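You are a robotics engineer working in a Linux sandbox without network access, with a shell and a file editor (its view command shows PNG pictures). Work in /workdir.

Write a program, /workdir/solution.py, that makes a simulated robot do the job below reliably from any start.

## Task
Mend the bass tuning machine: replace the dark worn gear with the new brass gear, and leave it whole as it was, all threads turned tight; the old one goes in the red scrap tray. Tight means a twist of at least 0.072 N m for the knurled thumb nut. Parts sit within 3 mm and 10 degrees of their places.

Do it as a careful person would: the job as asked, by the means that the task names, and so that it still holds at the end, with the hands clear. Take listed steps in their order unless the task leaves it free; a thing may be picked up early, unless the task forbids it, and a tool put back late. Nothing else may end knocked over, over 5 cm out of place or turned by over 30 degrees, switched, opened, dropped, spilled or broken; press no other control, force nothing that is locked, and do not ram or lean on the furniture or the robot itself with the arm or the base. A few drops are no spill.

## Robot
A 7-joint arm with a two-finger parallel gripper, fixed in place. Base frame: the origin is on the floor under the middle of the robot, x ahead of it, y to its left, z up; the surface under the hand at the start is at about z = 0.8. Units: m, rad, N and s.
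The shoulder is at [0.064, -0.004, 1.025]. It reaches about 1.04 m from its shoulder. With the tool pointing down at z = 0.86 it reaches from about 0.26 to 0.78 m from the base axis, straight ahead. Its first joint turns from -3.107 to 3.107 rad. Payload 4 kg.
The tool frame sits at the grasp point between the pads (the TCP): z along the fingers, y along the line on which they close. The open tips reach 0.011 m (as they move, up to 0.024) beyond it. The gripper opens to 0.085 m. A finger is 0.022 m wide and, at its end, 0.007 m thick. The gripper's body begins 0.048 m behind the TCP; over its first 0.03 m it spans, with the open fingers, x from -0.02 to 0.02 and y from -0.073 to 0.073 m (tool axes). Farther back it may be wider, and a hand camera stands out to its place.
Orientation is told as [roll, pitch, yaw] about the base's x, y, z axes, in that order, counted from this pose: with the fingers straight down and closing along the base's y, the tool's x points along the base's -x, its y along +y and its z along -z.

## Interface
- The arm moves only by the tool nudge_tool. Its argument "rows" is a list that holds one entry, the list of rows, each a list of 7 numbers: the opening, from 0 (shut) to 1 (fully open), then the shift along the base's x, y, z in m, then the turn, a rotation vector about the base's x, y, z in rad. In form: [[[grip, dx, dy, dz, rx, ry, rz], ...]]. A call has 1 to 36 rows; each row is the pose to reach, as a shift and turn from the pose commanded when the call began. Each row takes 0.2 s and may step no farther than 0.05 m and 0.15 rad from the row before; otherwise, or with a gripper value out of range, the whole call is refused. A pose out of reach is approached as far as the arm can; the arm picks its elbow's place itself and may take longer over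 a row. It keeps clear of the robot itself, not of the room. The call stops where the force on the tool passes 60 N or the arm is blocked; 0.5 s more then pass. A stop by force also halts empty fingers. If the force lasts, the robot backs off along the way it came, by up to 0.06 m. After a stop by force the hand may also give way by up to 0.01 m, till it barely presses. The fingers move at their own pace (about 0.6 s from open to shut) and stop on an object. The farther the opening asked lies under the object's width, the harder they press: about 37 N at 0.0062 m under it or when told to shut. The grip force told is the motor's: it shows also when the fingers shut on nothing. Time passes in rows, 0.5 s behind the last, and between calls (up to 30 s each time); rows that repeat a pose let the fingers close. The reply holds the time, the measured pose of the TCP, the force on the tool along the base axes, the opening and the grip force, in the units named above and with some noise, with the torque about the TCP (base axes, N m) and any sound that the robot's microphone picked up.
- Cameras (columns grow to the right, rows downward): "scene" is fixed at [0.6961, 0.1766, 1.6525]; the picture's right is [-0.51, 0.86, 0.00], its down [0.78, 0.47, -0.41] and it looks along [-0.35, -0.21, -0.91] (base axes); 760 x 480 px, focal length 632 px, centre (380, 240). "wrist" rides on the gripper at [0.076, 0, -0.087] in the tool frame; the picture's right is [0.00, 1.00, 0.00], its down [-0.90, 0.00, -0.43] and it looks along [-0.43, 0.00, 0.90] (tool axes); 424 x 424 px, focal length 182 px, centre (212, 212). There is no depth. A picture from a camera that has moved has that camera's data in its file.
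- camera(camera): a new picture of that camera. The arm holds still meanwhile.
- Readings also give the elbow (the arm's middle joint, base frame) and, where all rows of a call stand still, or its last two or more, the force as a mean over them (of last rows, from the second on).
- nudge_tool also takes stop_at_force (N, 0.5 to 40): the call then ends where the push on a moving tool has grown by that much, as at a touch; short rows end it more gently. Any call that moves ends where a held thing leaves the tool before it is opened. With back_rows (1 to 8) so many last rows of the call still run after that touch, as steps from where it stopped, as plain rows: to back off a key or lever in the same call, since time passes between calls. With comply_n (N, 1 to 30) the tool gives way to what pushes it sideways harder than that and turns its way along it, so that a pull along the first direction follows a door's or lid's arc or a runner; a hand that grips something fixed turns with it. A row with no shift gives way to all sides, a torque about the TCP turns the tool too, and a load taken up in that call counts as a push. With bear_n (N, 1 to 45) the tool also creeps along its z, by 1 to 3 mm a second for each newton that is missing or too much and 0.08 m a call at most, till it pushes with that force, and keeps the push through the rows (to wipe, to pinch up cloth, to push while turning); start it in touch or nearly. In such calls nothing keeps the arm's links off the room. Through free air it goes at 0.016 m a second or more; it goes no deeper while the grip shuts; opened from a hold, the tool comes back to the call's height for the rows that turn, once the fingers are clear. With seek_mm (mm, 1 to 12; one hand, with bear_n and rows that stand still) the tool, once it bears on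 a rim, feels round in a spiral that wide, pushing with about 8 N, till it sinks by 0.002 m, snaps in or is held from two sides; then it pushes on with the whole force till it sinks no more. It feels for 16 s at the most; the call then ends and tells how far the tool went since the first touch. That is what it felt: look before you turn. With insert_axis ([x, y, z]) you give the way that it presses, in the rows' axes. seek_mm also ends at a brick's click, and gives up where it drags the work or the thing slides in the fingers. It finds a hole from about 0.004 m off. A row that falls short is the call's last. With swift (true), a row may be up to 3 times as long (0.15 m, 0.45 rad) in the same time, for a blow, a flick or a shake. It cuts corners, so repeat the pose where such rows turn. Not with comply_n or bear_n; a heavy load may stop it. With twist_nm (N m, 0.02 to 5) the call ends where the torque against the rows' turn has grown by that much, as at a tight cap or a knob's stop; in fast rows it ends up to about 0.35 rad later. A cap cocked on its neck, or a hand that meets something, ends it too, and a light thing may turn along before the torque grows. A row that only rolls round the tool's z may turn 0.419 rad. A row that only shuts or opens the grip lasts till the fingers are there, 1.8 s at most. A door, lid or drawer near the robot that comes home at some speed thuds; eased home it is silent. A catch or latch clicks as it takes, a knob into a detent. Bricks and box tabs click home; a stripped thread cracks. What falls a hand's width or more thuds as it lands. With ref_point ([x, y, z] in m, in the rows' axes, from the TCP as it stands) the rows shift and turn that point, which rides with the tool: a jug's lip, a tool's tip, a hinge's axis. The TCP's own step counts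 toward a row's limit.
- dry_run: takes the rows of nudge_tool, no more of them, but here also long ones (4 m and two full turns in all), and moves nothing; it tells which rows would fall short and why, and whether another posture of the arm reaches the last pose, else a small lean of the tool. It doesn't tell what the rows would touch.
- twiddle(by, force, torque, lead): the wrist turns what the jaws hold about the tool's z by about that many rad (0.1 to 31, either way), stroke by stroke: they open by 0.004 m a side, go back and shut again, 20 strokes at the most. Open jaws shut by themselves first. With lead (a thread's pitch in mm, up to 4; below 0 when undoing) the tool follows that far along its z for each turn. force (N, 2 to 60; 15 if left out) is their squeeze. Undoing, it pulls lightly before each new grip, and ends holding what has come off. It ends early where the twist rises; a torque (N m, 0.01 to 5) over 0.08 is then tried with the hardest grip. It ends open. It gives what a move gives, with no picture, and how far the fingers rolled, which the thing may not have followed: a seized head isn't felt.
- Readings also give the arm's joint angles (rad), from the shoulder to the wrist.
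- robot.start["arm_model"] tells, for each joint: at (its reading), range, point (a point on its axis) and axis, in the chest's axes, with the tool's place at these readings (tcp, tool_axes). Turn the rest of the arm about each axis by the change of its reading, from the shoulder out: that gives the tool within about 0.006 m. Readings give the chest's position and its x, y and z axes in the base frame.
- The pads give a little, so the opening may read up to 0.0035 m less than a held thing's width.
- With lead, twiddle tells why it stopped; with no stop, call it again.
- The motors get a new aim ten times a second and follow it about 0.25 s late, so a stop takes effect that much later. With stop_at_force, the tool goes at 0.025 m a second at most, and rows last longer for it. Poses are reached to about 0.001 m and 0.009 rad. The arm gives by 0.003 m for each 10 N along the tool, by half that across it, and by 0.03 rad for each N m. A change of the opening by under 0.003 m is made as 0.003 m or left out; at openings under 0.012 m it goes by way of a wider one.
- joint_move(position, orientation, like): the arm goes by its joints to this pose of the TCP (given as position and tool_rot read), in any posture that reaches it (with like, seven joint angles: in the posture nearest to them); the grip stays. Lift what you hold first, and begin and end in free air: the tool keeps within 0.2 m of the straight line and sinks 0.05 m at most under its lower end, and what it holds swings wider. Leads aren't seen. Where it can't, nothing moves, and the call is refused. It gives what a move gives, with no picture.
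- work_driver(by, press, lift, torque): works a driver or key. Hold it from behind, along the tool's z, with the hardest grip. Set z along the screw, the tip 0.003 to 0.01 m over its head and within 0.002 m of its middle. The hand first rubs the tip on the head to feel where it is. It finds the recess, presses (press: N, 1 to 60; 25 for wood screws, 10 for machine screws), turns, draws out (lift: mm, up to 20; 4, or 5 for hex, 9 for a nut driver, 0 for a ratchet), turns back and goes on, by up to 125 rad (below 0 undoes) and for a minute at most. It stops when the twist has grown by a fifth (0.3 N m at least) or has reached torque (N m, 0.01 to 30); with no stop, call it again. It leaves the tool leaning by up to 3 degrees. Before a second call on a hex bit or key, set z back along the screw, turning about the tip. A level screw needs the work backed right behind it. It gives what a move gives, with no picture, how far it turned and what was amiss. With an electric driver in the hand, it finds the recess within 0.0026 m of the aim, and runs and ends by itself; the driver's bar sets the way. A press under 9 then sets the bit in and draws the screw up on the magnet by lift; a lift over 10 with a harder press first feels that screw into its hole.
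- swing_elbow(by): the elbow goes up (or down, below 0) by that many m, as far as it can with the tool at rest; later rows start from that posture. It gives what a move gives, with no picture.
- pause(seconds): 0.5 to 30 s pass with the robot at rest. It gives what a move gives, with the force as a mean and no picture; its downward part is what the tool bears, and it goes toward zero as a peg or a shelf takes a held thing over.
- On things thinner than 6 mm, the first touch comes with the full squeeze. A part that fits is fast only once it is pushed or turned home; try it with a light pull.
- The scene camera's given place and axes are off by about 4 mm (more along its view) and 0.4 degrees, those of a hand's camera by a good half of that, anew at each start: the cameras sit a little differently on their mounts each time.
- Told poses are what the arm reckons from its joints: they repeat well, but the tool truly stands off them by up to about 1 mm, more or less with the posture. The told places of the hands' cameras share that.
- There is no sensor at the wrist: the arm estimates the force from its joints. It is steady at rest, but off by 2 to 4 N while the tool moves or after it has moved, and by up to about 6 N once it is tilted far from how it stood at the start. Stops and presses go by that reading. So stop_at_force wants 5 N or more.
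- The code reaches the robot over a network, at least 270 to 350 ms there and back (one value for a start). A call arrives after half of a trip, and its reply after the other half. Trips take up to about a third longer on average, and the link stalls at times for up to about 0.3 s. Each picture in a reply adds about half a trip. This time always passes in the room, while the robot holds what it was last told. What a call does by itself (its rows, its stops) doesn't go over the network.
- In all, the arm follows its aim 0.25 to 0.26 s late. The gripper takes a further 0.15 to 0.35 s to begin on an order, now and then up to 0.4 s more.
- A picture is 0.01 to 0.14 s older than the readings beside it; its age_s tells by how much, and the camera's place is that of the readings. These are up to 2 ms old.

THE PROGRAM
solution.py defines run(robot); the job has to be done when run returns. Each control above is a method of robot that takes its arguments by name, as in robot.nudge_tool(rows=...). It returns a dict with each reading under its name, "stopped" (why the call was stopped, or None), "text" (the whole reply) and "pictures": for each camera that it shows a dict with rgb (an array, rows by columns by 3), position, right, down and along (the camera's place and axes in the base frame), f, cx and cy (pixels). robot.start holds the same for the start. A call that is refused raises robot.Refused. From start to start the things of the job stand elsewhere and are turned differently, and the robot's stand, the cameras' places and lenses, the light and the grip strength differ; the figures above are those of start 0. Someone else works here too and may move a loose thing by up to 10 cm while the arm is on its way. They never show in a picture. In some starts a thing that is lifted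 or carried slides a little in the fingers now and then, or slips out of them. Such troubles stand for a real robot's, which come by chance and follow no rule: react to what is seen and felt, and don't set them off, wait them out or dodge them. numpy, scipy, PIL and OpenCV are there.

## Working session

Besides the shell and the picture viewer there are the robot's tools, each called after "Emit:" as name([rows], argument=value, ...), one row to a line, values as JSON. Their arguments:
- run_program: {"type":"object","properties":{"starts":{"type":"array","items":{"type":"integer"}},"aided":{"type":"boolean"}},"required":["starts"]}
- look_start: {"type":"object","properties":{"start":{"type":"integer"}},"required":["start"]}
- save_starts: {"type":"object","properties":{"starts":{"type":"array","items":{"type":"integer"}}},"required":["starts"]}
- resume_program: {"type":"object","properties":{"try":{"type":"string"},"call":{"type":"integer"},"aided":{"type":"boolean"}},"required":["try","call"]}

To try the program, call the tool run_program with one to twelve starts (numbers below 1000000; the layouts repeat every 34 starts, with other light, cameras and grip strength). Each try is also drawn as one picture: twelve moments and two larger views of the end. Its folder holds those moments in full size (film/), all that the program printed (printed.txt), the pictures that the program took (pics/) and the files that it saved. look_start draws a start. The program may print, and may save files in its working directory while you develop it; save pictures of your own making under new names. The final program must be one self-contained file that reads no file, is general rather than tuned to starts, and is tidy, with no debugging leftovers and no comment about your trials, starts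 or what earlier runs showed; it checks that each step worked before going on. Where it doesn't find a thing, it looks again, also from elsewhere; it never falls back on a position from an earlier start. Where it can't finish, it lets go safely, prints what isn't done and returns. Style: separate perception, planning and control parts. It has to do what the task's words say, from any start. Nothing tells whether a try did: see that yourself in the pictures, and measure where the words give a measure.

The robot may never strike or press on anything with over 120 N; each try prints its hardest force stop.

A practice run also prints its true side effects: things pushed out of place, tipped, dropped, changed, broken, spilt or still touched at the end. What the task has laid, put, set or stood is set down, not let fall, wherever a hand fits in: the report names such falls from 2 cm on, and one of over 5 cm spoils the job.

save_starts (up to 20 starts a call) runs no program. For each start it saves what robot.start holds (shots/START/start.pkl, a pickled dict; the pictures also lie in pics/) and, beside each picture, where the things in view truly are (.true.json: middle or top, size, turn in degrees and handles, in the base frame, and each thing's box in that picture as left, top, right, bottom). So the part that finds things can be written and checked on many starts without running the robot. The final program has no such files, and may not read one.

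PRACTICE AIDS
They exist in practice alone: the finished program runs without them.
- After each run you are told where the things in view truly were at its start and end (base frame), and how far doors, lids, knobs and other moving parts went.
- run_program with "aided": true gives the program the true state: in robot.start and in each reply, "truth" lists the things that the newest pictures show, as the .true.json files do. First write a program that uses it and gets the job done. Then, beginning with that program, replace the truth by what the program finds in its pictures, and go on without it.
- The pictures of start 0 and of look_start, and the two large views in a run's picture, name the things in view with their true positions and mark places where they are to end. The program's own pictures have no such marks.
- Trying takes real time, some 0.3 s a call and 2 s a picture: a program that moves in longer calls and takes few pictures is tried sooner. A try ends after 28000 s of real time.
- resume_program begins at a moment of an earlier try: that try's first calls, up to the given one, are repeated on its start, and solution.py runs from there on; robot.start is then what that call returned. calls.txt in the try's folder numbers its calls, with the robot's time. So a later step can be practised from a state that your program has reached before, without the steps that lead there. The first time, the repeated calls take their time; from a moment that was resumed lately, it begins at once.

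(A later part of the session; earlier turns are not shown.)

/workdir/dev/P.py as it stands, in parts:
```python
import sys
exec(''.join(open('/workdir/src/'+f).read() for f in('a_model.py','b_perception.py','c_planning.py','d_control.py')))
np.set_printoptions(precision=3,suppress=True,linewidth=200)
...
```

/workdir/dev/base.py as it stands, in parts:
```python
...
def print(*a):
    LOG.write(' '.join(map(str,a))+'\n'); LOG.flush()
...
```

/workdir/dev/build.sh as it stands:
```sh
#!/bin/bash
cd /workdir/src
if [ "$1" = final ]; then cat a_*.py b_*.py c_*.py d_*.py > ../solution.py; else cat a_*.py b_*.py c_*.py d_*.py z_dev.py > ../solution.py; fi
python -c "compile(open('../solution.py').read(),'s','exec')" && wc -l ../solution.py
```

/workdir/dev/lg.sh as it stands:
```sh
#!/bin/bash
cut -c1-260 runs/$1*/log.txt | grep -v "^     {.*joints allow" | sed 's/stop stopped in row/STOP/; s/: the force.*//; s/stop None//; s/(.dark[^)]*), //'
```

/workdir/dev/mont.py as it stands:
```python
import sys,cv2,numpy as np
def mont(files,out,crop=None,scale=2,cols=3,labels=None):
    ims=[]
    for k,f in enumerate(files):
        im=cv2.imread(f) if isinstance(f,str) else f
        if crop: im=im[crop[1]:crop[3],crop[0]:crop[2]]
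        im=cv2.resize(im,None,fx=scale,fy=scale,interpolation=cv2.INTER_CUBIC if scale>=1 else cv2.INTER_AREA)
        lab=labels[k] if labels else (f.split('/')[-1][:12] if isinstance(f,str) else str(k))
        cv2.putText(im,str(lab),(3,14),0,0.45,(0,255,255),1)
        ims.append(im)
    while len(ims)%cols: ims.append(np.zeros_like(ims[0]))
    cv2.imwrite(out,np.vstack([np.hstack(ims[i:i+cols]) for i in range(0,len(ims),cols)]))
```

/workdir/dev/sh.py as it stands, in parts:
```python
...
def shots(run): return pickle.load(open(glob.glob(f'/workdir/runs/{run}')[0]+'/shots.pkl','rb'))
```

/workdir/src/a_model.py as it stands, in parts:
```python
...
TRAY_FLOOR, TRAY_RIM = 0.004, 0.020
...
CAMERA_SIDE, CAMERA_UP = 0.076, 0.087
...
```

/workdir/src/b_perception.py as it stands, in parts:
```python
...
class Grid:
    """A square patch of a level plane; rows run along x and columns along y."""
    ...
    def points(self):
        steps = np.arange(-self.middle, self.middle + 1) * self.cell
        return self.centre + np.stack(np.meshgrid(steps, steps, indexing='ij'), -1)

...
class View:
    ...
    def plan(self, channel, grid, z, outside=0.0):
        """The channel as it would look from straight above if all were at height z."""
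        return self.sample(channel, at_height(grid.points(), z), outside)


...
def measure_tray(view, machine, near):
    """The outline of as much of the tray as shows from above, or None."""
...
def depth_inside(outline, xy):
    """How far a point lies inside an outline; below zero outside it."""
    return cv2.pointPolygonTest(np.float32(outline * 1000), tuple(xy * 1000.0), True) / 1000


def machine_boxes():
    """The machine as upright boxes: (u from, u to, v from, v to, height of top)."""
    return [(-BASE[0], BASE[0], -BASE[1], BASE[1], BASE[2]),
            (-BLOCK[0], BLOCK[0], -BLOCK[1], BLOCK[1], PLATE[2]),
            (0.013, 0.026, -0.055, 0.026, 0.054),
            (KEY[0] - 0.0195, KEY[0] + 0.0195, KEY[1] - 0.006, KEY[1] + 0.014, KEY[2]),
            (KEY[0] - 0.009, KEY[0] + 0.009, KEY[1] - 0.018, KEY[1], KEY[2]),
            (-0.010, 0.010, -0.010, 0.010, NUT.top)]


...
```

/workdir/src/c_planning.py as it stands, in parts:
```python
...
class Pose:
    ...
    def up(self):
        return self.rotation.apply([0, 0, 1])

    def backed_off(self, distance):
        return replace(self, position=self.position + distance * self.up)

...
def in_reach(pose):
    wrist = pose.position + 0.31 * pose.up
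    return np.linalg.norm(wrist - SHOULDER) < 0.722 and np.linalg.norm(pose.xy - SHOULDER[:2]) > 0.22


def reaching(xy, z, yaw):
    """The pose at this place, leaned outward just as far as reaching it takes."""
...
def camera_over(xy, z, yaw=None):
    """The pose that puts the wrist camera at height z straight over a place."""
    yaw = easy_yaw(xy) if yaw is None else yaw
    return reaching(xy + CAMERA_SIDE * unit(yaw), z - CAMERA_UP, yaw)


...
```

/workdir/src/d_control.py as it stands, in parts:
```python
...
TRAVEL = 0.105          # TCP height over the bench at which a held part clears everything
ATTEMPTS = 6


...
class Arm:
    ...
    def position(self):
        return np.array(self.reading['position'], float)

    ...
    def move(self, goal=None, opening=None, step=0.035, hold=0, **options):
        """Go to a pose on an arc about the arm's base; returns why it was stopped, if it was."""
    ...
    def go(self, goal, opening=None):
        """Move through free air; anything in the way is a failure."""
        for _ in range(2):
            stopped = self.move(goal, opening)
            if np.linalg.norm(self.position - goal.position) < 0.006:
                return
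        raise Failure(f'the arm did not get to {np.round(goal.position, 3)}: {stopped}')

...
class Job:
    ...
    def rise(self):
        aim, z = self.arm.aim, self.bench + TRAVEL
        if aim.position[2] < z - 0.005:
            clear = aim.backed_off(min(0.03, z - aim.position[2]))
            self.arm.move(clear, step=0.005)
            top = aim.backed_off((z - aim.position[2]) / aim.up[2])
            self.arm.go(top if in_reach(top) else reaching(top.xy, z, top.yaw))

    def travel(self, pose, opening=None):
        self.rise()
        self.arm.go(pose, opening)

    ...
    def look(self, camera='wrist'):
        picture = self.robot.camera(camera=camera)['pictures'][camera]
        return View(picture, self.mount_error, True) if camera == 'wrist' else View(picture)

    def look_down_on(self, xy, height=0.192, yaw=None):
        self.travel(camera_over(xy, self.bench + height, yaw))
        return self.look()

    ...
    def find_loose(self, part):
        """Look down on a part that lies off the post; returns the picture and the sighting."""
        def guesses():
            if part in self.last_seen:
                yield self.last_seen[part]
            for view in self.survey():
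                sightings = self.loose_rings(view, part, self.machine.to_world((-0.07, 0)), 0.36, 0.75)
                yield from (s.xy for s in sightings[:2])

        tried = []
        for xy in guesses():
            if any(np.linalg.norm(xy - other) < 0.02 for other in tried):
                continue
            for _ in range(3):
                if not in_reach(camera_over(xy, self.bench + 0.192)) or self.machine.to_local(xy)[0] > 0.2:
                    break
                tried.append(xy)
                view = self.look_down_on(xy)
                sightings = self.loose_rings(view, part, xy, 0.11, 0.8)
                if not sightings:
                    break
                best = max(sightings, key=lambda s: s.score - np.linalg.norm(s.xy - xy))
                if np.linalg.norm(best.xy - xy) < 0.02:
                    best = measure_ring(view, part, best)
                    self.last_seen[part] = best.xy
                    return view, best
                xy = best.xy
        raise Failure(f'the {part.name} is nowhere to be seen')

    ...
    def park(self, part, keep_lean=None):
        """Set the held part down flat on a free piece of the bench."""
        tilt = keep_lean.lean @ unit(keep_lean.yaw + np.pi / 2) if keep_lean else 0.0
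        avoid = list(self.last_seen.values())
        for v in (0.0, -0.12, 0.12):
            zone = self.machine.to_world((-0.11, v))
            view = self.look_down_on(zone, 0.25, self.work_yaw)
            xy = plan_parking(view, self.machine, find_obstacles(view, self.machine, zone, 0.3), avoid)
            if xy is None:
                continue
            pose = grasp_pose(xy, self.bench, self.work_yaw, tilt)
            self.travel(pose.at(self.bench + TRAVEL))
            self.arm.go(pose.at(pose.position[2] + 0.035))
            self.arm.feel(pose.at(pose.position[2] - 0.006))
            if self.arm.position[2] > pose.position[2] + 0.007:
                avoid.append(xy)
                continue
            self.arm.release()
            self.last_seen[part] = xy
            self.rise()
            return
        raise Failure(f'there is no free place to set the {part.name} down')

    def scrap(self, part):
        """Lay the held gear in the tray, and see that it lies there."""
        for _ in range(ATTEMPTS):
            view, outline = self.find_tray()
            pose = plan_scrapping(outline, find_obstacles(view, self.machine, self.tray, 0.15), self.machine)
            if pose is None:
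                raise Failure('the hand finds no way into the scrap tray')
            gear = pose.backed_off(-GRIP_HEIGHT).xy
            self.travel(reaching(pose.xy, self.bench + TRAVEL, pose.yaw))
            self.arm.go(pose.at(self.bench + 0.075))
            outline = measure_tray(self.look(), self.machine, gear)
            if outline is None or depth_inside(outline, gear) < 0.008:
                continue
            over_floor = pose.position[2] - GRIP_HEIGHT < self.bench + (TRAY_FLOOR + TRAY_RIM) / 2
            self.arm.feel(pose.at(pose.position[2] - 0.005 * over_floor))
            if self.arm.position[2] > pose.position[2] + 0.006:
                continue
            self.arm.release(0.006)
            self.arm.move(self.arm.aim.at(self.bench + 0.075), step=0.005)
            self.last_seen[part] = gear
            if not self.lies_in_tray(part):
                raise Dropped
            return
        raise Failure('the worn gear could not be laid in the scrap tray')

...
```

```bash
cd /workdir/dev; cut -c1-200 ../runs/012_start0/log.txt | sed 's/stopped in row/ST/' | head -128; cat > show.py <<'E'
import sys,pickle,glob,numpy as np
from mont import mont
S=pickle.load(open(glob.glob(f'/workdir/runs/{sys.argv[1]}')[0]+'/shots.pkl','rb'))
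ids=[int(a) for a in sys.argv[2].split(',')] if ',' in sys.argv[2] else list(range(*map(int,sys.argv[2].split(':'))))
ids=[i for i in ids if i<len(S)]
import cv2
def im(s):
    a=s['pic']['rgb'][...,::-1].copy()
    return a[:300] if s['cam']=='wrist' else cv2.resize(a,(424,300),interpolation=cv2.INTER_AREA)
mont([im(S[i]) for i in ids],'/workdir/view/a.png',scale=float(sys.argv[3]) if len(sys.argv)>3 else 1,cols=min(4,len(ids)),labels=[f"{i} #{S[i]['n']} {S[i]['tag']}" for i in ids])
E
```

```text
> find_machine []
    #1 SHOT0 scene old[0.565, -0.03, 0.848]/-90/0 new[0.499, -0.084, 0.805]/79/0 washer[0.565, -0.03, 0.856]/-90/0 nut[0.565, -0.03, 0.864]/-90/0 tray[0.572, 0.146, 0.81]/-122/0
  = spot_machines [M([ 0.566 -0.028] 0.0 0.8000)]
>> confirm_machine [M([ 0.566 -0.028] 0.0 0.8000)]
    #2 nudge  t 4.8 [0.57, 0.0482, 0.9932] [0.003, 0.0, 1.52] F [0.0, 0.1, 1.7] w 0.0851 0.2   
    #3 nudge  t 6.3 [0.5704, 0.0478, 0.9047] [0.005, -0.002, 1.518] F [0.7, 0.1, -0.4] w 0.0851 0.1   
    #4 SHOT1 wrist old[0.565, -0.03, 0.848]/-90/0 new[0.499, -0.084, 0.805]/79/0 washer[0.565, -0.03, 0.856]/-90/0 nut[0.565, -0.03, 0.864]/-90/0 tray[0.572, 0.146, 0.81]/-122/0
  = spot_machines [M([ 0.566 -0.028] 6.0 0.8000)]
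    #5 nudge  t 10.2 [0.4893, -0.0236, 0.9048] [0.0, 0.0, 3.088] F [1.5, -0.2, -1.4] w 0.0851 0.1   
    #6 SHOT2 wrist old[0.565, -0.03, 0.848]/-90/0 new[0.499, -0.084, 0.805]/79/0 washer[0.565, -0.03, 0.856]/-90/0 nut[0.565, -0.03, 0.864]/-90/0 tray[0.572, 0.146, 0.81]/-122/0
    #7 nudge  t 14.1 [0.5622, -0.1036, 0.9047] [0.0, -0.002, -1.623] F [0.6, 1.1, 0.3] w 0.0851 0.0   
    #8 SHOT3 wrist old[0.565, -0.03, 0.848]/-90/0 new[0.499, -0.084, 0.805]/79/0 washer[0.565, -0.03, 0.856]/-90/0 nut[0.565, -0.03, 0.864]/-90/0 tray[0.572, 0.146, 0.81]/-122/0
  = measure_machine [M([ 0.5648 -0.0299] -0.1 0.8000) [ 0.0021  0.0001  0.0029 -0.0083  0.0014  0.0007] 0.9922]
  = measure_machine [M([ 0.5651 -0.0298] 179.9 0.8000) [ 0.0016 -0.0002  0.0026 -0.0064 -0.0001 -0.    ] 0.6667]
>>> feel_stack [0.0550]
    #9 nudge  t 18.1 [0.5646, -0.0295, 0.9054] [0.0, -0.005, 3.138] F [1.0, -0.3, 1.1] w 0.0851 0.1   
    #10 nudge  t 20.5 [0.5647, -0.0295, 0.9051] [0.0, -0.005, 3.142] F [1.0, -0.1, 1.1] w 0.012 0.0   
    #11 nudge {'stop_at_force': 5} t 23.1 [0.5645, -0.0296, 0.8941] [0.0, -0.005, 3.142] F [0.8, -0.2, 2.3] w 0.012 0.0  ST 9: the force on the tool changed by as much as was aske 
  = feel_stack 0.0704
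  = measure_machine [M([ 0.5648 -0.0299] -0.1 0.8004) [ 0.0021  0.0002  0.0025 -0.0083  0.0014  0.0007] 0.9922]
  = confirm_machine True
> take_stock []
>> find_tray []
    #12 SHOT4 scene old[0.565, -0.03, 0.848]/-90/0 new[0.499, -0.084, 0.805]/79/0 nut[0.565, -0.03, 0.864]/-90/0 tray[0.572, 0.146, 0.81]/-122/0
  = spot_trays [[0.5768 0.1531] [ 0.6908 -0.1439]]
    #13 nudge  t 25.3 [0.5655, -0.0296, 0.9055] [0.0, -0.003, 3.14] F [1.8, 0.3, 0.0] w 0.012 0.1   
    #14 nudge  t 26.3 [0.5644, -0.0302, 0.9048] [0.0, -0.005, 3.14] F [2.0, 0.5, 0.6] w 0.012 0.2   
    #15 nudge  t 28.4 [0.5009, 0.153, 0.9133] [-0.004, 0.005, 3.14] F [1.4, -1.7, 0.1] w 0.012 0.0   
    #16 SHOT5 wrist old[0.565, -0.03, 0.848]/-90/0 new[0.499, -0.084, 0.805]/79/0 tray[0.572, 0.146, 0.81]/-122/0
  = measure_tray <29>
  = find_tray [<29>]
>> find_loose [brass gear]
    #17 SHOT6 scene old[0.565, -0.03, 0.848]/-90/0 new[0.499, -0.084, 0.805]/79/0 washer[0.565, -0.03, 0.856]/-90/0 nut[0.565, -0.03, 0.864]/-90/0 tray[0.572, 0.146, 0.81]/-122/0
  = spot_rings [S([ 0.5028 -0.0787  0.8094] 0 1.00)]
    #18 nudge  t 32.4 [0.4272, -0.0655, 0.9054] [-0.007, 0.005, 2.964] F [1.8, -0.3, -0.2] w 0.012 0.2   
    #19 SHOT7 wrist old[0.565, -0.03, 0.848]/-90/0 new[0.499, -0.084, 0.805]/79/0 washer[0.565, -0.03, 0.856]/-90/0 nut[0.565, -0.03, 0.864]/-90/0 tray[0.572, 0.146, 0.81]/-122/0
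  = spot_rings [S([ 0.4998 -0.0837  0.8094] 0 1.00)]
  = measure_ring S([ 0.4996 -0.0833  0.8094] -11 1.00)
  = find_loose [S([ 0.4996 -0.0833  0.8094] -11 1.00)]
> take_off [thumb nut]
>> take_from_post [thumb nut]
>>> feel_stack []
    #20 nudge  t 35.1 [0.5648, -0.0298, 0.9052] [-0.002, 0.005, 3.138] F [0.7, -0.8, 1.5] w 0.012 0.0   
    #21 nudge  t 36.8 [0.5648, -0.0298, 0.9052] [-0.002, 0.007, 3.136] F [0.8, -0.7, 1.5] w 0.012 0.0   
    #22 nudge {'stop_at_force': 5} t 39.5 [0.5647, -0.0299, 0.894] [-0.002, 0.007, 3.136] F [1.4, -0.7, 1.2] w 0.012 0.0  ST 9: the force on the tool changed by as much as was aske 
  = feel_stack 0.0699
    #23 nudge  t 40.6 [0.5646, -0.0299, 0.898] [0.003, 0.0, 3.138] F [1.3, -1.0, -0.1] w 0.012 0.0   
    #24 nudge  t 42.6 [0.5646, -0.0298, 0.898] [0.004, 0.0, 3.136] F [1.4, -1.0, -0.3] w 0.0288 0.1   
    #25 nudge {'stop_at_force': 5} t 45.1 [0.5648, -0.0297, 0.8839] [0.004, 0.0, 3.136] F [0.9, -0.1, 1.2] w 0.0288 0.1   
>>> undo_nut [P([ 0.5648 -0.0299  0.8846] 3.14 [0. 0.])]
    #26 twidd {'by': -25.0, 'lead': -0.8, 'force': 20} t 120.2 [0.5651, -0.0298, 0.8868] [-0.012, -0.002, 0.351] F [1.5, 0.0, 0.5] w 0.028 0.1 -16.057  
    #27 nudge  t 121.3 [0.5644, -0.0301, 0.8871] [0.002, 0.0, 0.353] F [1.9, 0.5, 0.7] w 0.028 0.1   
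    #28 twidd {'by': -25.0, 'lead': -0.8, 'force': 20} t 189.2 [0.5648, -0.0302, 0.8879] [-0.007, 0.002, 0.342] F [0.1, -1.3, -1.2] w 0.028 0.0 -12.566  
    #29 nudge  t 190.3 [0.5648, -0.0301, 0.8881] [0.002, 0.003, 0.342] F [0.2, -1.1, -0.7] w 0.028 0.0   
    #30 twidd {'by': -25.0, 'lead': -0.8, 'force': 20} t 240.3 [0.5652, -0.0299, 0.8943] [-0.002, 0.0, 0.335] F [0.2, -0.7, -1.3] w 0.0179 37.4 -9.425 it has come off its thread and is still held 
    #31 nudge  t 242.0 [0.5652, -0.0299, 0.8941] [-0.002, 0.0, 0.335] F [0.2, -0.7, -1.3] w 0.0179 36.7   
    #32 nudge  t 243.4 [0.5652, -0.0299, 0.9057] [-0.002, 0.0, 0.335] F [1.2, -0.2, 0.0] w 0.0179 37.2   
>> park [thumb nut]
    #33 nudge  t 247.9 [0.4313, -0.0311, 0.9472] [0.0, 0.003, -2.165] F [1.0, -1.0, -1.7] w 0.0179 37.2   
    #34 nudge  t 250.2 [0.3779, -0.0291, 0.9642] [0.002, 0.002, -3.139] F [1.0, -0.9, -0.1] w 0.0179 37.0   
    #35 SHOT8 wrist old[0.565, -0.03, 0.849]/-90/0 new[0.499, -0.084, 0.805]/79/0 washer[0.565, -0.03, 0.856]/-89/0 nut[0.378, -0.029, 0.944]/87/0 tray[0.572, 0.146, 0.81]/-122/0
  = plan_parking [0.4549 0.0004]
    #36 nudge  t 252.4 [0.4556, 0.0009, 0.9052] [0.002, 0.002, -3.139] F [0.6, -0.5, -0.2] w 0.0179 36.4   
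    #37 nudge  t 253.7 [0.4549, 0.001, 0.8608] [0.002, 0.002, -3.136] F [0.6, -1.1, 2.1] w 0.0179 36.9   
    #38 nudge {'stop_at_force': 5} t 258.7 [0.4551, 0.0001, 0.8255] [0.002, 0.0, -3.138] F [0.6, -0.5, 1.4] w 0.0179 37.2  ST 21: the force on the tool changed by as much as was ask 
    #39 nudge  t 260.8 [0.4552, 0.0001, 0.8255] [0.002, 0.002, -3.138] F [0.8, -0.4, 1.0] w 0.0288 0.0   
    #40 nudge  t 263.1 [0.4556, -0.0, 0.856] [0.002, 0.002, -3.138] F [-1.2, 0.9, -1.3] w 0.0288 0.0   
    #41 nudge  t 264.3 [0.4545, 0.0001, 0.9055] [0.002, 0.004, -3.136] F [0.2, 0.8, -1.4] w 0.0288 0.2   
> take_off [washer]
>> take_from_post [washer]
>>> feel_stack []
    #42 nudge  t 266.0 [0.5641, -0.0298, 0.9042] [0.0, -0.003, 3.136] F [0.0, -0.6, 0.3] w 0.0288 0.0   
    #43 nudge  t 268.1 [0.5639, -0.0298, 0.9046] [0.002, 0.0, 3.136] F [0.0, -0.7, 0.3] w 0.0115 0.0   
    #44 nudge {'stop_at_force': 5} t 271.8 [0.5645, -0.0294, 0.8833] [0.002, 0.0, 3.136] F [-0.4, -0.6, 0.7] w 0.0115 0.0  ST 14: the force on the tool changed by as much as was ask 
  = feel_stack 0.0592
    #45 nudge  t 272.8 [0.5653, -0.0303, 0.8877] [0.002, 0.002, 3.136] F [-0.6, 0.2, -1.1] w 0.0115 0.1   
    #46 nudge  t 274.9 [0.5653, -0.0302, 0.8876] [0.002, 0.0, 3.136] F [-0.5, 0.2, -1.1] w 0.0296 0.0   
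    #47 nudge {'stop_at_force': 5} t 276.9 [0.5651, -0.03, 0.8785] [0.002, 0.0, 3.136] F [0.1, 0.6, 0.6] w 0.0296 0.1   
    #48 nudge  t 279.0 [0.5651, -0.03, 0.8787] [0.002, 0.0, 3.136] F [0.1, 0.7, 0.7] w 0.0189 36.8   
    #49 nudge  t 281.3 [0.5644, -0.03, 0.9052] [0.002, 0.0, 3.136] F [1.5, -1.8, -1.5] w 0.0189 37.0   
>> park [washer]
    #50 nudge  t 283.3 [0.3792, -0.029, 0.9633] [0.002, 0.007, 3.137] F [1.2, -0.7, -0.7] w 0.0 29.8  ST 6: the held thing left the tool; the commanded pose is  
!! park Dropped()
>> after_drop [washer]
    #51 pause {'seconds': 1.5} t 285.7 [0.3792, -0.0291, 0.9633] [0.002, 0.007, 3.137] F [0.5, -0.5, -0.5] w 0.0 30.0   
    #52 nudge  t 288.0 [0.3792, -0.0291, 0.9633] [0.002, 0.007, 3.137] F [0.6, -0.5, -0.5] w 0.0301 0.0   
>> pick_up [washer False]
>>> find_loose [washer]
    #53 nudge  t 289.4 [0.3029, -0.022, 0.9055] [0.002, 0.0, 3.051] F [1.4, -0.1, -0.8] w 0.0301 0.2   
    #54 SHOT9 wrist old[0.565, -0.03, 0.849]/-90/0 new[0.499, -0.084, 0.805]/79/0 washer[0.42, -0.03, 0.803]/-4/0 nut[0.455, 0.0, 0.805]/87/0 tray[0.572, 0.146, 0.81]/-122/0
  = spot_rings [S([ 0.4202 -0.03    0.8064] 0 1.00) S([0.4552 0.001  0.8064] 0 0.92)]
    #55 nudge  t 291.3 [0.345, -0.0241, 0.9052] [0.002, -0.002, 3.061] F [0.0, -1.0, 0.9] w 0.0301 0.1   
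    #56 SHOT10 wrist old[0.565, -0.03, 0.849]/-90/0 new[0.499, -0.084, 0.805]/79/0 washer[0.42, -0.03, 0.803]/-4/0 nut[0.455, 0.0, 0.805]/87/0 tray[0.572, 0.146, 0.81]/-122/0
  = spot_rings [S([ 0.4202 -0.03    0.8064] 0 1.00) S([0.4562 0.001  0.8064] 0 1.00)]
  = measure_ring S([ 0.4204 -0.0299  0.8064] 0 1.00)
  = find_loose [S([ 0.4204 -0.0299  0.8064] 0 1.00)]
  = plan_grasp G(P([ 0.4204 -0.0299  0.8256] 3.06 [-0. -0.]) True)
    #57 nudge  t 293.3 [0.4208, -0.0304, 0.9048] [0.002, -0.004, 3.061] F [0.0, -1.9, -1.4] w 0.0301 0.0   
    #58 nudge  t 294.6 [0.4206, -0.0295, 0.8653] [0.002, -0.002, 3.061] F [-0.9, 0.7, 1.1] w 0.0301 0.0   
    #59 nudge {'stop_at_force': 5} t 297.7 [0.4202, -0.0301, 0.8461] [0.002, 0.0, 3.061] F [0.1, -1.3, 1.5] w 0.0301 0.0   
    #60 SHOT11 wrist old[0.565, -0.03, 0.849]/-90/0 new[0.499, -0.084, 0.805]/79/0 washer[0.42, -0.03, 0.803]/-4/0 nut[0.455, 0.0, 0.805]/87/0 tray[0.572, 0.146, 0.81]/-122/0
  = spot_rings [S([ 0.4214 -0.0299  0.8064] 0 1.00)]
  = measure_ring S([ 0.4211 -0.0299  0.8064] 0 1.00)
    #61 nudge {'stop_at_force': 5} t 301.8 [0.4202, -0.0297, 0.8238] [0.002, 0.0, 3.061] F [0.5, 0.5, 2.4] w 0.0301 0.1  ST 13: the force on the tool changed by as much as was ask 
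    #62 nudge  t 303.1 [0.4208, -0.0307, 0.8248] [0.002, 0.0, 3.061] F [0.0, 0.3, 1.6] w 0.0301 0.1   
    #63 nudge  t 305.1 [0.4208, -0.0307, 0.8248] [0.002, 0.0, 3.061] F [0.0, 0.1, 1.6] w 0.0189 36.6   
    #64 nudge  t 307.4 [0.421, -0.0305, 0.8553] [0.002, 0.0, 3.061] F [0.1, -1.2, 0.0] w 0.0189 37.1   
    #65 nudge  t 308.6 [0.4209, -0.0304, 0.9061] [0.002, 0.0, 3.061] F [0.9, -0.1, -1.4] w 0.0189 36.7   
>> park [washer]
    #66 nudge  t 310.1 [0.3784, -0.0289, 0.963] [-0.004, 0.0, 3.133] F [1.1, -0.3, -0.7] w 0.0189 37.0   
    #67 SHOT12 wrist old[0.565, -0.03, 0.849]/-90/0 new[0.499, -0.084, 0.805]/79/0 washer[0.378, -0.029, 0.941]/1/0 nut[0.455, 0.0, 0.805]/87/0 tray[0.572, 0.146, 0.81]/-122/0
  = plan_parking [ 0.4147 -0.0695]
    #68 nudge  t 312.1 [0.4159, -0.07, 0.9057] [-0.004, 0.0, 3.133] F [2.8, -0.7, -0.3] w 0.0189 36.5   
    #69 nudge  t 313.4 [0.4144, -0.0688, 0.8601] [-0.004, 0.0, 3.133] F [1.0, -0.9, 0.4] w 0.0189 36.8   
    #70 nudge {'stop_at_force': 5} t 318.4 [0.4146, -0.0691, 0.8243] [-0.004, 0.0, 3.133] F [0.8, -1.5, 1.3] w 0.0189 36.9  ST 21: the force on the tool changed by as much as was ask 
    #71 nudge  t 320.5 [0.4147, -0.0691, 0.8243] [-0.004, 0.0, 3.133] F [0.9, -1.5, 1.0] w 0.0296 0.0   
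    #72 nudge  t 322.8 [0.4145, -0.0694, 0.8544] [-0.004, 0.0, 3.133] F [1.1, -1.6, -1.4] w 0.0296 0.1   
    #73 nudge  t 324.2 [0.4149, -0.0698, 0.9059] [-0.004, 0.002, 3.133] F [0.7, 0.2, 0.2] w 0.0296 0.0   
> take_off [worn gear]
>> take_from_post [worn gear]
>>> feel_stack []
    #74 nudge  t 326.0 [0.565, -0.0297, 0.9051] [0.003, -0.002, -3.142] F [0.1, -0.9, -1.2] w 0.0296 0.0   
    #75 nudge  t 328.1 [0.5648, -0.0299, 0.9054] [0.003, 0.002, -3.142] F [-0.2, -0.5, -0.7] w 0.0115 0.1   
    #76 nudge {'stop_at_force': 5} t 332.4 [0.5654, -0.0301, 0.8773] [0.002, 0.002, -3.142] F [-0.4, 0.6, 1.3] w 0.0115 0.1  ST 17: the force on the tool changed by as much as was ask 
  = feel_stack 0.0532
    #77 nudge  t 333.5 [0.5642, -0.0295, 0.8814] [0.003, 0.002, -3.142] F [0.5, 0.6, 0.6] w 0.0115 0.1   
    #78 nudge  t 335.6 [0.5645, -0.0295, 0.8816] [0.003, 0.002, -3.142] F [0.6, 0.6, 0.5] w 0.0387 0.0   
    #79 nudge {'stop_at_force': 5} t 337.8 [0.5639, -0.0301, 0.8692] [0.003, 0.002, -3.142] F [0.9, 0.1, 0.6] w 0.0387 0.1   
```

```bash
cd /workdir/src; python - <<'E'
s=open('b_perception.py').read()
s=s.replace('''def machine_boxes():''','''def tray_still_there(view, machine, outline):
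    """Whether the red that now shows about an outline lies within it."""
    grid = Grid(outline.mean(0), 0.1, 0.003)
    red = grid.points()[view.plan(view.red, grid, machine.bench + TRAY_RIM) > 0.5]
    depths = np.array([depth_inside(outline, xy) for xy in red])
    within, astray = (depths > -0.005).sum(), ((depths <= -0.005) & (depths > -0.03)).sum()
    return within > 30 and astray < 0.1 * within


def machine_boxes():''')
open('b_perception.py','w').write(s)
s=open('d_control.py').read()
s=s.replace('''            outline = measure_tray(self.look(), self.machine, gear)
            if outline is None or depth_inside(outline, gear) < 0.008:
                continue
''','''            if not tray_still_there(self.look(), self.machine, outline):
                continue
''')
s=s.replace("view = self.look_down_on(zone, 0.25, self.work_yaw)","view = self.look_down_on(zone, self.work_yaw)")
s=s.replace('''    def look_down_on(self, xy, height=0.192, yaw=None):
        self.travel(camera_over(xy, self.bench + height, yaw))
''','''    def look_down_on(self, xy, yaw=None):
        self.travel(camera_over(xy, self.bench + OVERHEAD, yaw))
''')
s=s.replace("self.bench + 0.192)) or","self.bench + OVERHEAD)) or")
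s=s.replace("ATTEMPTS = 6\n","OVERHEAD = TRAVEL + CAMERA_UP\nATTEMPTS = 6\n")
s=s.replace('''        if aim.position[2] < z - 0.005:
            clear = aim.backed_off(min(0.03, z - aim.position[2]))
            self.arm.move(clear, step=0.005)
            top = aim.backed_off((z - aim.position[2]) / aim.up[2])
            self.arm.go(top if in_reach(top) else reaching(top.xy, z, top.yaw))
''','''        lacking = (z - aim.position[2]) / aim.up[2]
        if lacking > 0.003:
            self.arm.move(aim.backed_off(min(0.035, lacking)), step=0.005)
        if lacking > 0.035:
            top = aim.backed_off(lacking)
            self.arm.go(top if in_reach(top) else reaching(top.xy, z, top.yaw))
''')
open('d_control.py','w').write(s)
E
../dev/build.sh
cat > ../dev/sm.py <<'E'
"""one-line summaries of runs"""
import sys,glob,re,os
for r in sorted(sum([glob.glob(f'/workdir/runs/{p}*') for p in sys.argv[1:]],[]),key=lambda r:(r[14:17],int(r.split('start')[1]))):
    if not os.path.exists(r+'/log.txt'): continue
    L=open(r+'/log.txt').read().split('\n'); ev=[]; step=''; n=''
    for l in L:
        m=re.match(r'\s+#(\d+)',l)
        if m: n=m.group(1)
        if l.startswith('> '): step=l[2:].replace('take_off','off').replace('thumb ','').replace(' gear','').replace(' []','')
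        if 'left the tool' in l: ev.append(f'SLIP#{n}{step}')
        elif l.startswith('!!') and 'Dropped' not in l: ev.append(l[:90])
        elif l.startswith('>') and 'after_drop' in l: ev.append(f'drop#{n}')
        if 'seek_mm' in l: ev.append(f'seek#{n}{step[4:]}')
        if '= seen_in_hand' in l:
            x=[float(a) for a in re.findall(r'-?\d+\.\d*(?:e-?\d+)?',l)]; ev.append('ih(%.1f,%.1f%s)'%(x[0]*1e3,x[1]*1e3,',%.0f°'%(x[2]*57.3) if x[2] else ''))
        if '= slide_on False' in l: ev.append(f'NOSLIDE#{n}')
        if 'lies_in_tray False' in l: ev.append(f'NOTRAY#{n}')
        if 'Traceback' in l: ev.append('TRACEBACK')
        if re.search(r'thud|crack|click',l): ev.append(f'sound#{n}')
    t='\n'.join(L)
    fs=[round(float(x)*1e3,1) for x in re.findall(r'= feel_stack (\S+)',t)]
    print(r[14:],'picks',t.count('= plan_grasp'),'trays',t.count('= plan_scrap'),'feel',*fs,'|',*ev)
E
```

```text
1231 ../solution.py
```

Emit:
run_program(starts=[0,1,10], aided=true)

```text
start 0: the program ran to its end; ended at 671 s after 159 calls; force stops 0; side effects: none; picture: runs/013_start0/film.png
truly, at the start (base frame, m): new brass gear middle [0.499, -0.084, 0.805], turned 79.0 degrees; white thrust washer middle [0.565, -0.03, 0.856], turned -90.0 degrees; knurled thumb nut middle [0.565, -0.03, 0.864], turned -90.0 degrees; dark worn gear middle [0.565, -0.03, 0.848], turned -90.0 degrees; scrap top [0.572, 0.146, 0.804], turned -122.0 degrees; third tuning peg middle [0.648, 0.067, 0.833], turned to -0.0 degrees (shut 0.0, open 360.0); second tuning peg middle [0.648, 0.101, 0.833], turned to -0.0 degrees (shut 0.0, open 360.0); red scrap tray middle [0.572, 0.146, 0.81], turned -122.0 degrees; first tuning peg middle [0.648, 0.135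, 0.833], turned to -0.0 degrees (shut 0.0, open 360.0); black test probe middle [0.695, -0.07, 0.806], turned -90.0 degrees; red test probe middle [0.695, -0.15, 0.806], turned -90.0 degrees; nine volt battery middle [0.648, -0.25, 0.808], turned 180.0 degrees
truly, at the end (base frame, m): new brass gear middle [0.565, -0.031, 0.848], turned 89.0 degrees; white thrust washer middle [0.565, -0.03, 0.856], turned -80.0 degrees; knurled thumb nut middle [0.565, -0.03, 0.864], turned 52.0 degrees; dark worn gear middle [0.571, 0.143, 0.808], turned -90.0 degrees; scrap top [0.572, 0.146, 0.804], turned -122.0 degrees; third tuning peg middle [0.648, 0.067, 0.833], turned to -0.0 degrees (shut 0.0, open 360.0); red scrap tray middle [0.572, 0.146, 0.81], turned -122.0 degrees; second tuning peg middle [0.648, 0.101, 0.833], turned to -0.0 degrees (shut 0.0, open 360.0); first tuning peg middle [0.648, 0.135, 0.833], turned to -0.0 degrees (shut 0.0, open 360.0); black test probe middle [0.695, -0.07, 0.806], turned -90.0 degrees; red test probe middle [0.695, -0.15, 0.806], turned -90.0 degrees; nine volt battery middle [0.648, -0.25, 0.808], turned 180.0 degrees
truly, parts that move: third tuning peg turns from 0 (shut) to 360 (open) degrees: -0 at the start, -0 to -0 on the way, -0 at the end; second tuning peg turns from 0 (shut) to 360 (open) degrees: -0 at the start, -0 to -0 on the way, -0 at the end; first tuning peg turns from 0 (shut) to 360 (open) degrees: -0 at the start, -0 to -0 on the way, -0 at the end; third string post turns from 0 (shut) to 360 (open) degrees: -0 at the start, -0 to -0 on the way, -0 at the end; sixth string post turns from 0 (shut) to 360 (open) degrees: 0 at the start, 0 to 0 on the way, 0 at the end; fifth string post turns from 0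 (shut) to 360 (open) degrees: 0 at the start, 0 to 0 on the way, 0 at the end; sixth tuning peg turns from 0 (shut) to 360 (open) degrees: 0 at the start, 0 to 0 on the way, 0 at the end; fifth tuning peg turns from 0 (shut) to 360 (open) degrees: 0 at the start, 0 to 0 on the way, 0 at the end
Done: the brass gear is in, the nut is tight and the worn gear lies in the tray.

start 1: the program ran to its end; ended at 727 s after 176 calls; force stops 0; side effects: none; picture: runs/013_start1/film.png
truly, at the start (base frame, m): new brass gear middle [0.611, -0.179, 0.805], turned -172.0 degrees; white thrust washer middle [0.615, -0.08, 0.856], turned -90.0 degrees; knurled thumb nut middle [0.615, -0.08, 0.864], turned -90.0 degrees; dark worn gear middle [0.615, -0.08, 0.848], turned -90.0 degrees; scrap top [0.478, -0.061, 0.804], turned 78.0 degrees; red scrap tray middle [0.478, -0.061, 0.81], turned 78.0 degrees; second tuning peg middle [0.698, 0.051, 0.833], turned to -0.0 degrees (shut 0.0, open 360.0); first tuning peg middle [0.698, 0.085, 0.833], turned to -0.0 degrees (shut 0.0, open 360.0); third tuning peg middle [0.698, 0.017, 0.833], turned to -0.0 degrees (shut 0.0, open 360.0); cork-faced neck rest middle [0.75, 0.2, 0.818], turned -90.0 degrees; fifth tuning peg middle [0.802, 0.051, 0.833], turned to 0.0 degrees (shut 0.0, open 360.0); fourth tuning peg middle [0.802, 0.085, 0.833], turned to 0.0 degrees (shut 0.0, open 360.0)
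truly, at the end (base frame, m): new brass gear middle [0.615, -0.08, 0.848], turned 176.0 degrees; white thrust washer middle [0.615, -0.081, 0.856], turned -111.0 degrees; knurled thumb nut middle [0.615, -0.08, 0.864], turned -161.0 degrees; dark worn gear middle [0.477, -0.062, 0.808], turned -90.0 degrees; scrap top [0.478, -0.061, 0.804], turned 78.0 degrees; red scrap tray middle [0.478, -0.061, 0.81], turned 78.0 degrees; third tuning peg middle [0.698, 0.017, 0.833], turned to -0.0 degrees (shut 0.0, open 360.0); second tuning peg middle [0.698, 0.051, 0.833], turned to -0.0 degrees (shut 0.0, open 360.0); first tuning peg middle [0.698, 0.085, 0.833], turned to -0.0 degrees (shut 0.0, open 360.0); black test probe middle [0.745, -0.12, 0.806], turned -90.0 degrees; red test probe middle [0.745, -0.2, 0.806], turned -90.0 degrees; nine volt battery middle [0.698, -0.3, 0.808], turned 180.0 degrees; sixth tuning peg middle [0.802, 0.017, 0.833], turned to 0.0 degrees (shut 0.0, open 360.0); fifth tuning peg middle [0.802, 0.051, 0.833], turned to 0.0 degrees (shut 0.0, open 360.0); fourth tuning peg middle [0.802, 0.085, 0.833], turned to 0.0 degrees (shut 0.0, open 360.0); cork-faced neck rest middle [0.75, 0.2, 0.818], turned -90.0 degrees
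truly, parts that move: second tuning peg turns from 0 (shut) to 360 (open) degrees: -0 at the start, -0 to -0 on the way, -0 at the end; first tuning peg turns from 0 (shut) to 360 (open) degrees: -0 at the start, -0 to -0 on the way, -0 at the end; third tuning peg turns from 0 (shut) to 360 (open) degrees: -0 at the start, -0 to -0 on the way, -0 at the end; fifth tuning peg turns from 0 (shut) to 360 (open) degrees: 0 at the start, 0 to 0 on the way, 0 at the end; fourth tuning peg turns from 0 (shut) to 360 (open) degrees: 0 at the start, 0 to 0 on the way, 0 at the end; sixth tuning peg turns from 0 (shut) to 360 (open) degrees: 0 at the start, 0 to 0 on the way, 0 at the end; third string post turns from 0 (shut) to 360 (open) degrees: -0 at the start, -0 to -0 on the way, -0 at the end; sixth string post turns from 0 (shut) to 360 (open) degrees: 0 at the start, 0 to 0 on the way, 0 at the end
Done: the brass gear is in, the nut is tight and the worn gear lies in the tray.

start 10: the program ran to its end; ended at 475 s after 135 calls; force stops 0; side effects: none; picture: runs/013_start10/film.png
truly, at the start (base frame, m): new brass gear middle [0.801, -0.297, 0.805], turned -9.0 degrees; white thrust washer middle [0.715, -0.13, 0.856], turned -90.0 degrees; knurled thumb nut middle [0.715, -0.13, 0.864], turned -90.0 degrees; dark worn gear middle [0.715, -0.13, 0.848], turned -90.0 degrees; scrap top [0.729, 0.075, 0.804], turned -80.0 degrees
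truly, at the end (base frame, m): new brass gear middle [0.626, -0.215, 0.805], turned 0.0 degrees; white thrust washer middle [0.611, -0.056, 0.803], turned -100.0 degrees; knurled thumb nut middle [0.606, -0.137, 0.805], turned -95.0 degrees; dark worn gear middle [0.728, 0.076, 0.808], turned -90.0 degrees; scrap top [0.729, 0.075, 0.804], turned -80.0 degrees; third tuning peg middle [0.798, -0.033, 0.833], turned to -0.0 degrees (shut 0.0, open 360.0); second tuning peg middle [0.798, 0.001, 0.833], turned to -0.0 degrees (shut 0.0, open 360.0); red scrap tray middle [0.729, 0.075, 0.81], turned -80.0 degrees; first tuning peg middle [0.798, 0.035, 0.833], turned to -0.0 degrees (shut 0.0, open 360.0); black test probe middle [0.845, -0.17, 0.806], turned -90.0 degrees; red test probe middle [0.845, -0.25, 0.806], turned -90.0 degrees; nine volt battery middle [0.798, -0.35, 0.808], turned 180.0 degrees; cream spare pickup middle [0.89, -0.36, 0.807], turned -82.0 degrees
truly, parts that move: third tuning peg turns from 0 (shut) to 360 (open) degrees: -0 at the start, -0 to -0 on the way, -0 at the end; second tuning peg turns from 0 (shut) to 360 (open) degrees: -0 at the start, -0 to -0 on the way, -0 at the end; first tuning peg turns from 0 (shut) to 360 (open) degrees: -0 at the start, -0 to -0 on the way, -0 at the end; sixth tuning peg turns from 0 (shut) to 360 (open) degrees: 0 at the start, 0 to 0 on the way, 0 at the end; fifth tuning peg turns from 0 (shut) to 360 (open) degrees: 0 at the start, 0 to 0 on the way, 0 at the end; fourth tuning peg turns from 0 (shut) to 360 (open) degrees: 0 at the start, 0 to 0 on the way, 0 at the end; first string post turns from 0 (shut) to 360 (open) degrees: -0 at the start, -0 to -0 on the way, -0 at the end; sixth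 string post turns from 0 (shut) to 360 (open) degrees: 0 at the start, 0 to 0 on the way, 0 at the end
Stopped: the brass gear could not be picked up. Not done: fit the brass gear; fit the washer; fit the thumb nut and turn it tight.
```

```bash
cd /workdir/dev; python sm.py 013
```

```text
013_start0 picks 4 trays 1 feel 70.5 69.9 59.2 53.2 53.2 59.1 69.8 | SLIP#32off [nut] drop#32 ih(0.7,0.2,0°) ih(2.0,-0.6) seek#126[washer] ih(0.7,-0.5)
013_start1 picks 5 trays 1 feel 70.2 70.2 59.3 53.3 53.3 59.5 69.8 | ih(1.8,1.4,2°) seek#111[brass] ih(0.6,1.0) ih(0.4,0.7)
013_start10 picks 6 trays 1 feel 70.6 69.9 59.2 53.0 | !! pick_up Failure('the brass gear could not be picked up') !! fit Failure('the brass gear could not be picked up')
```

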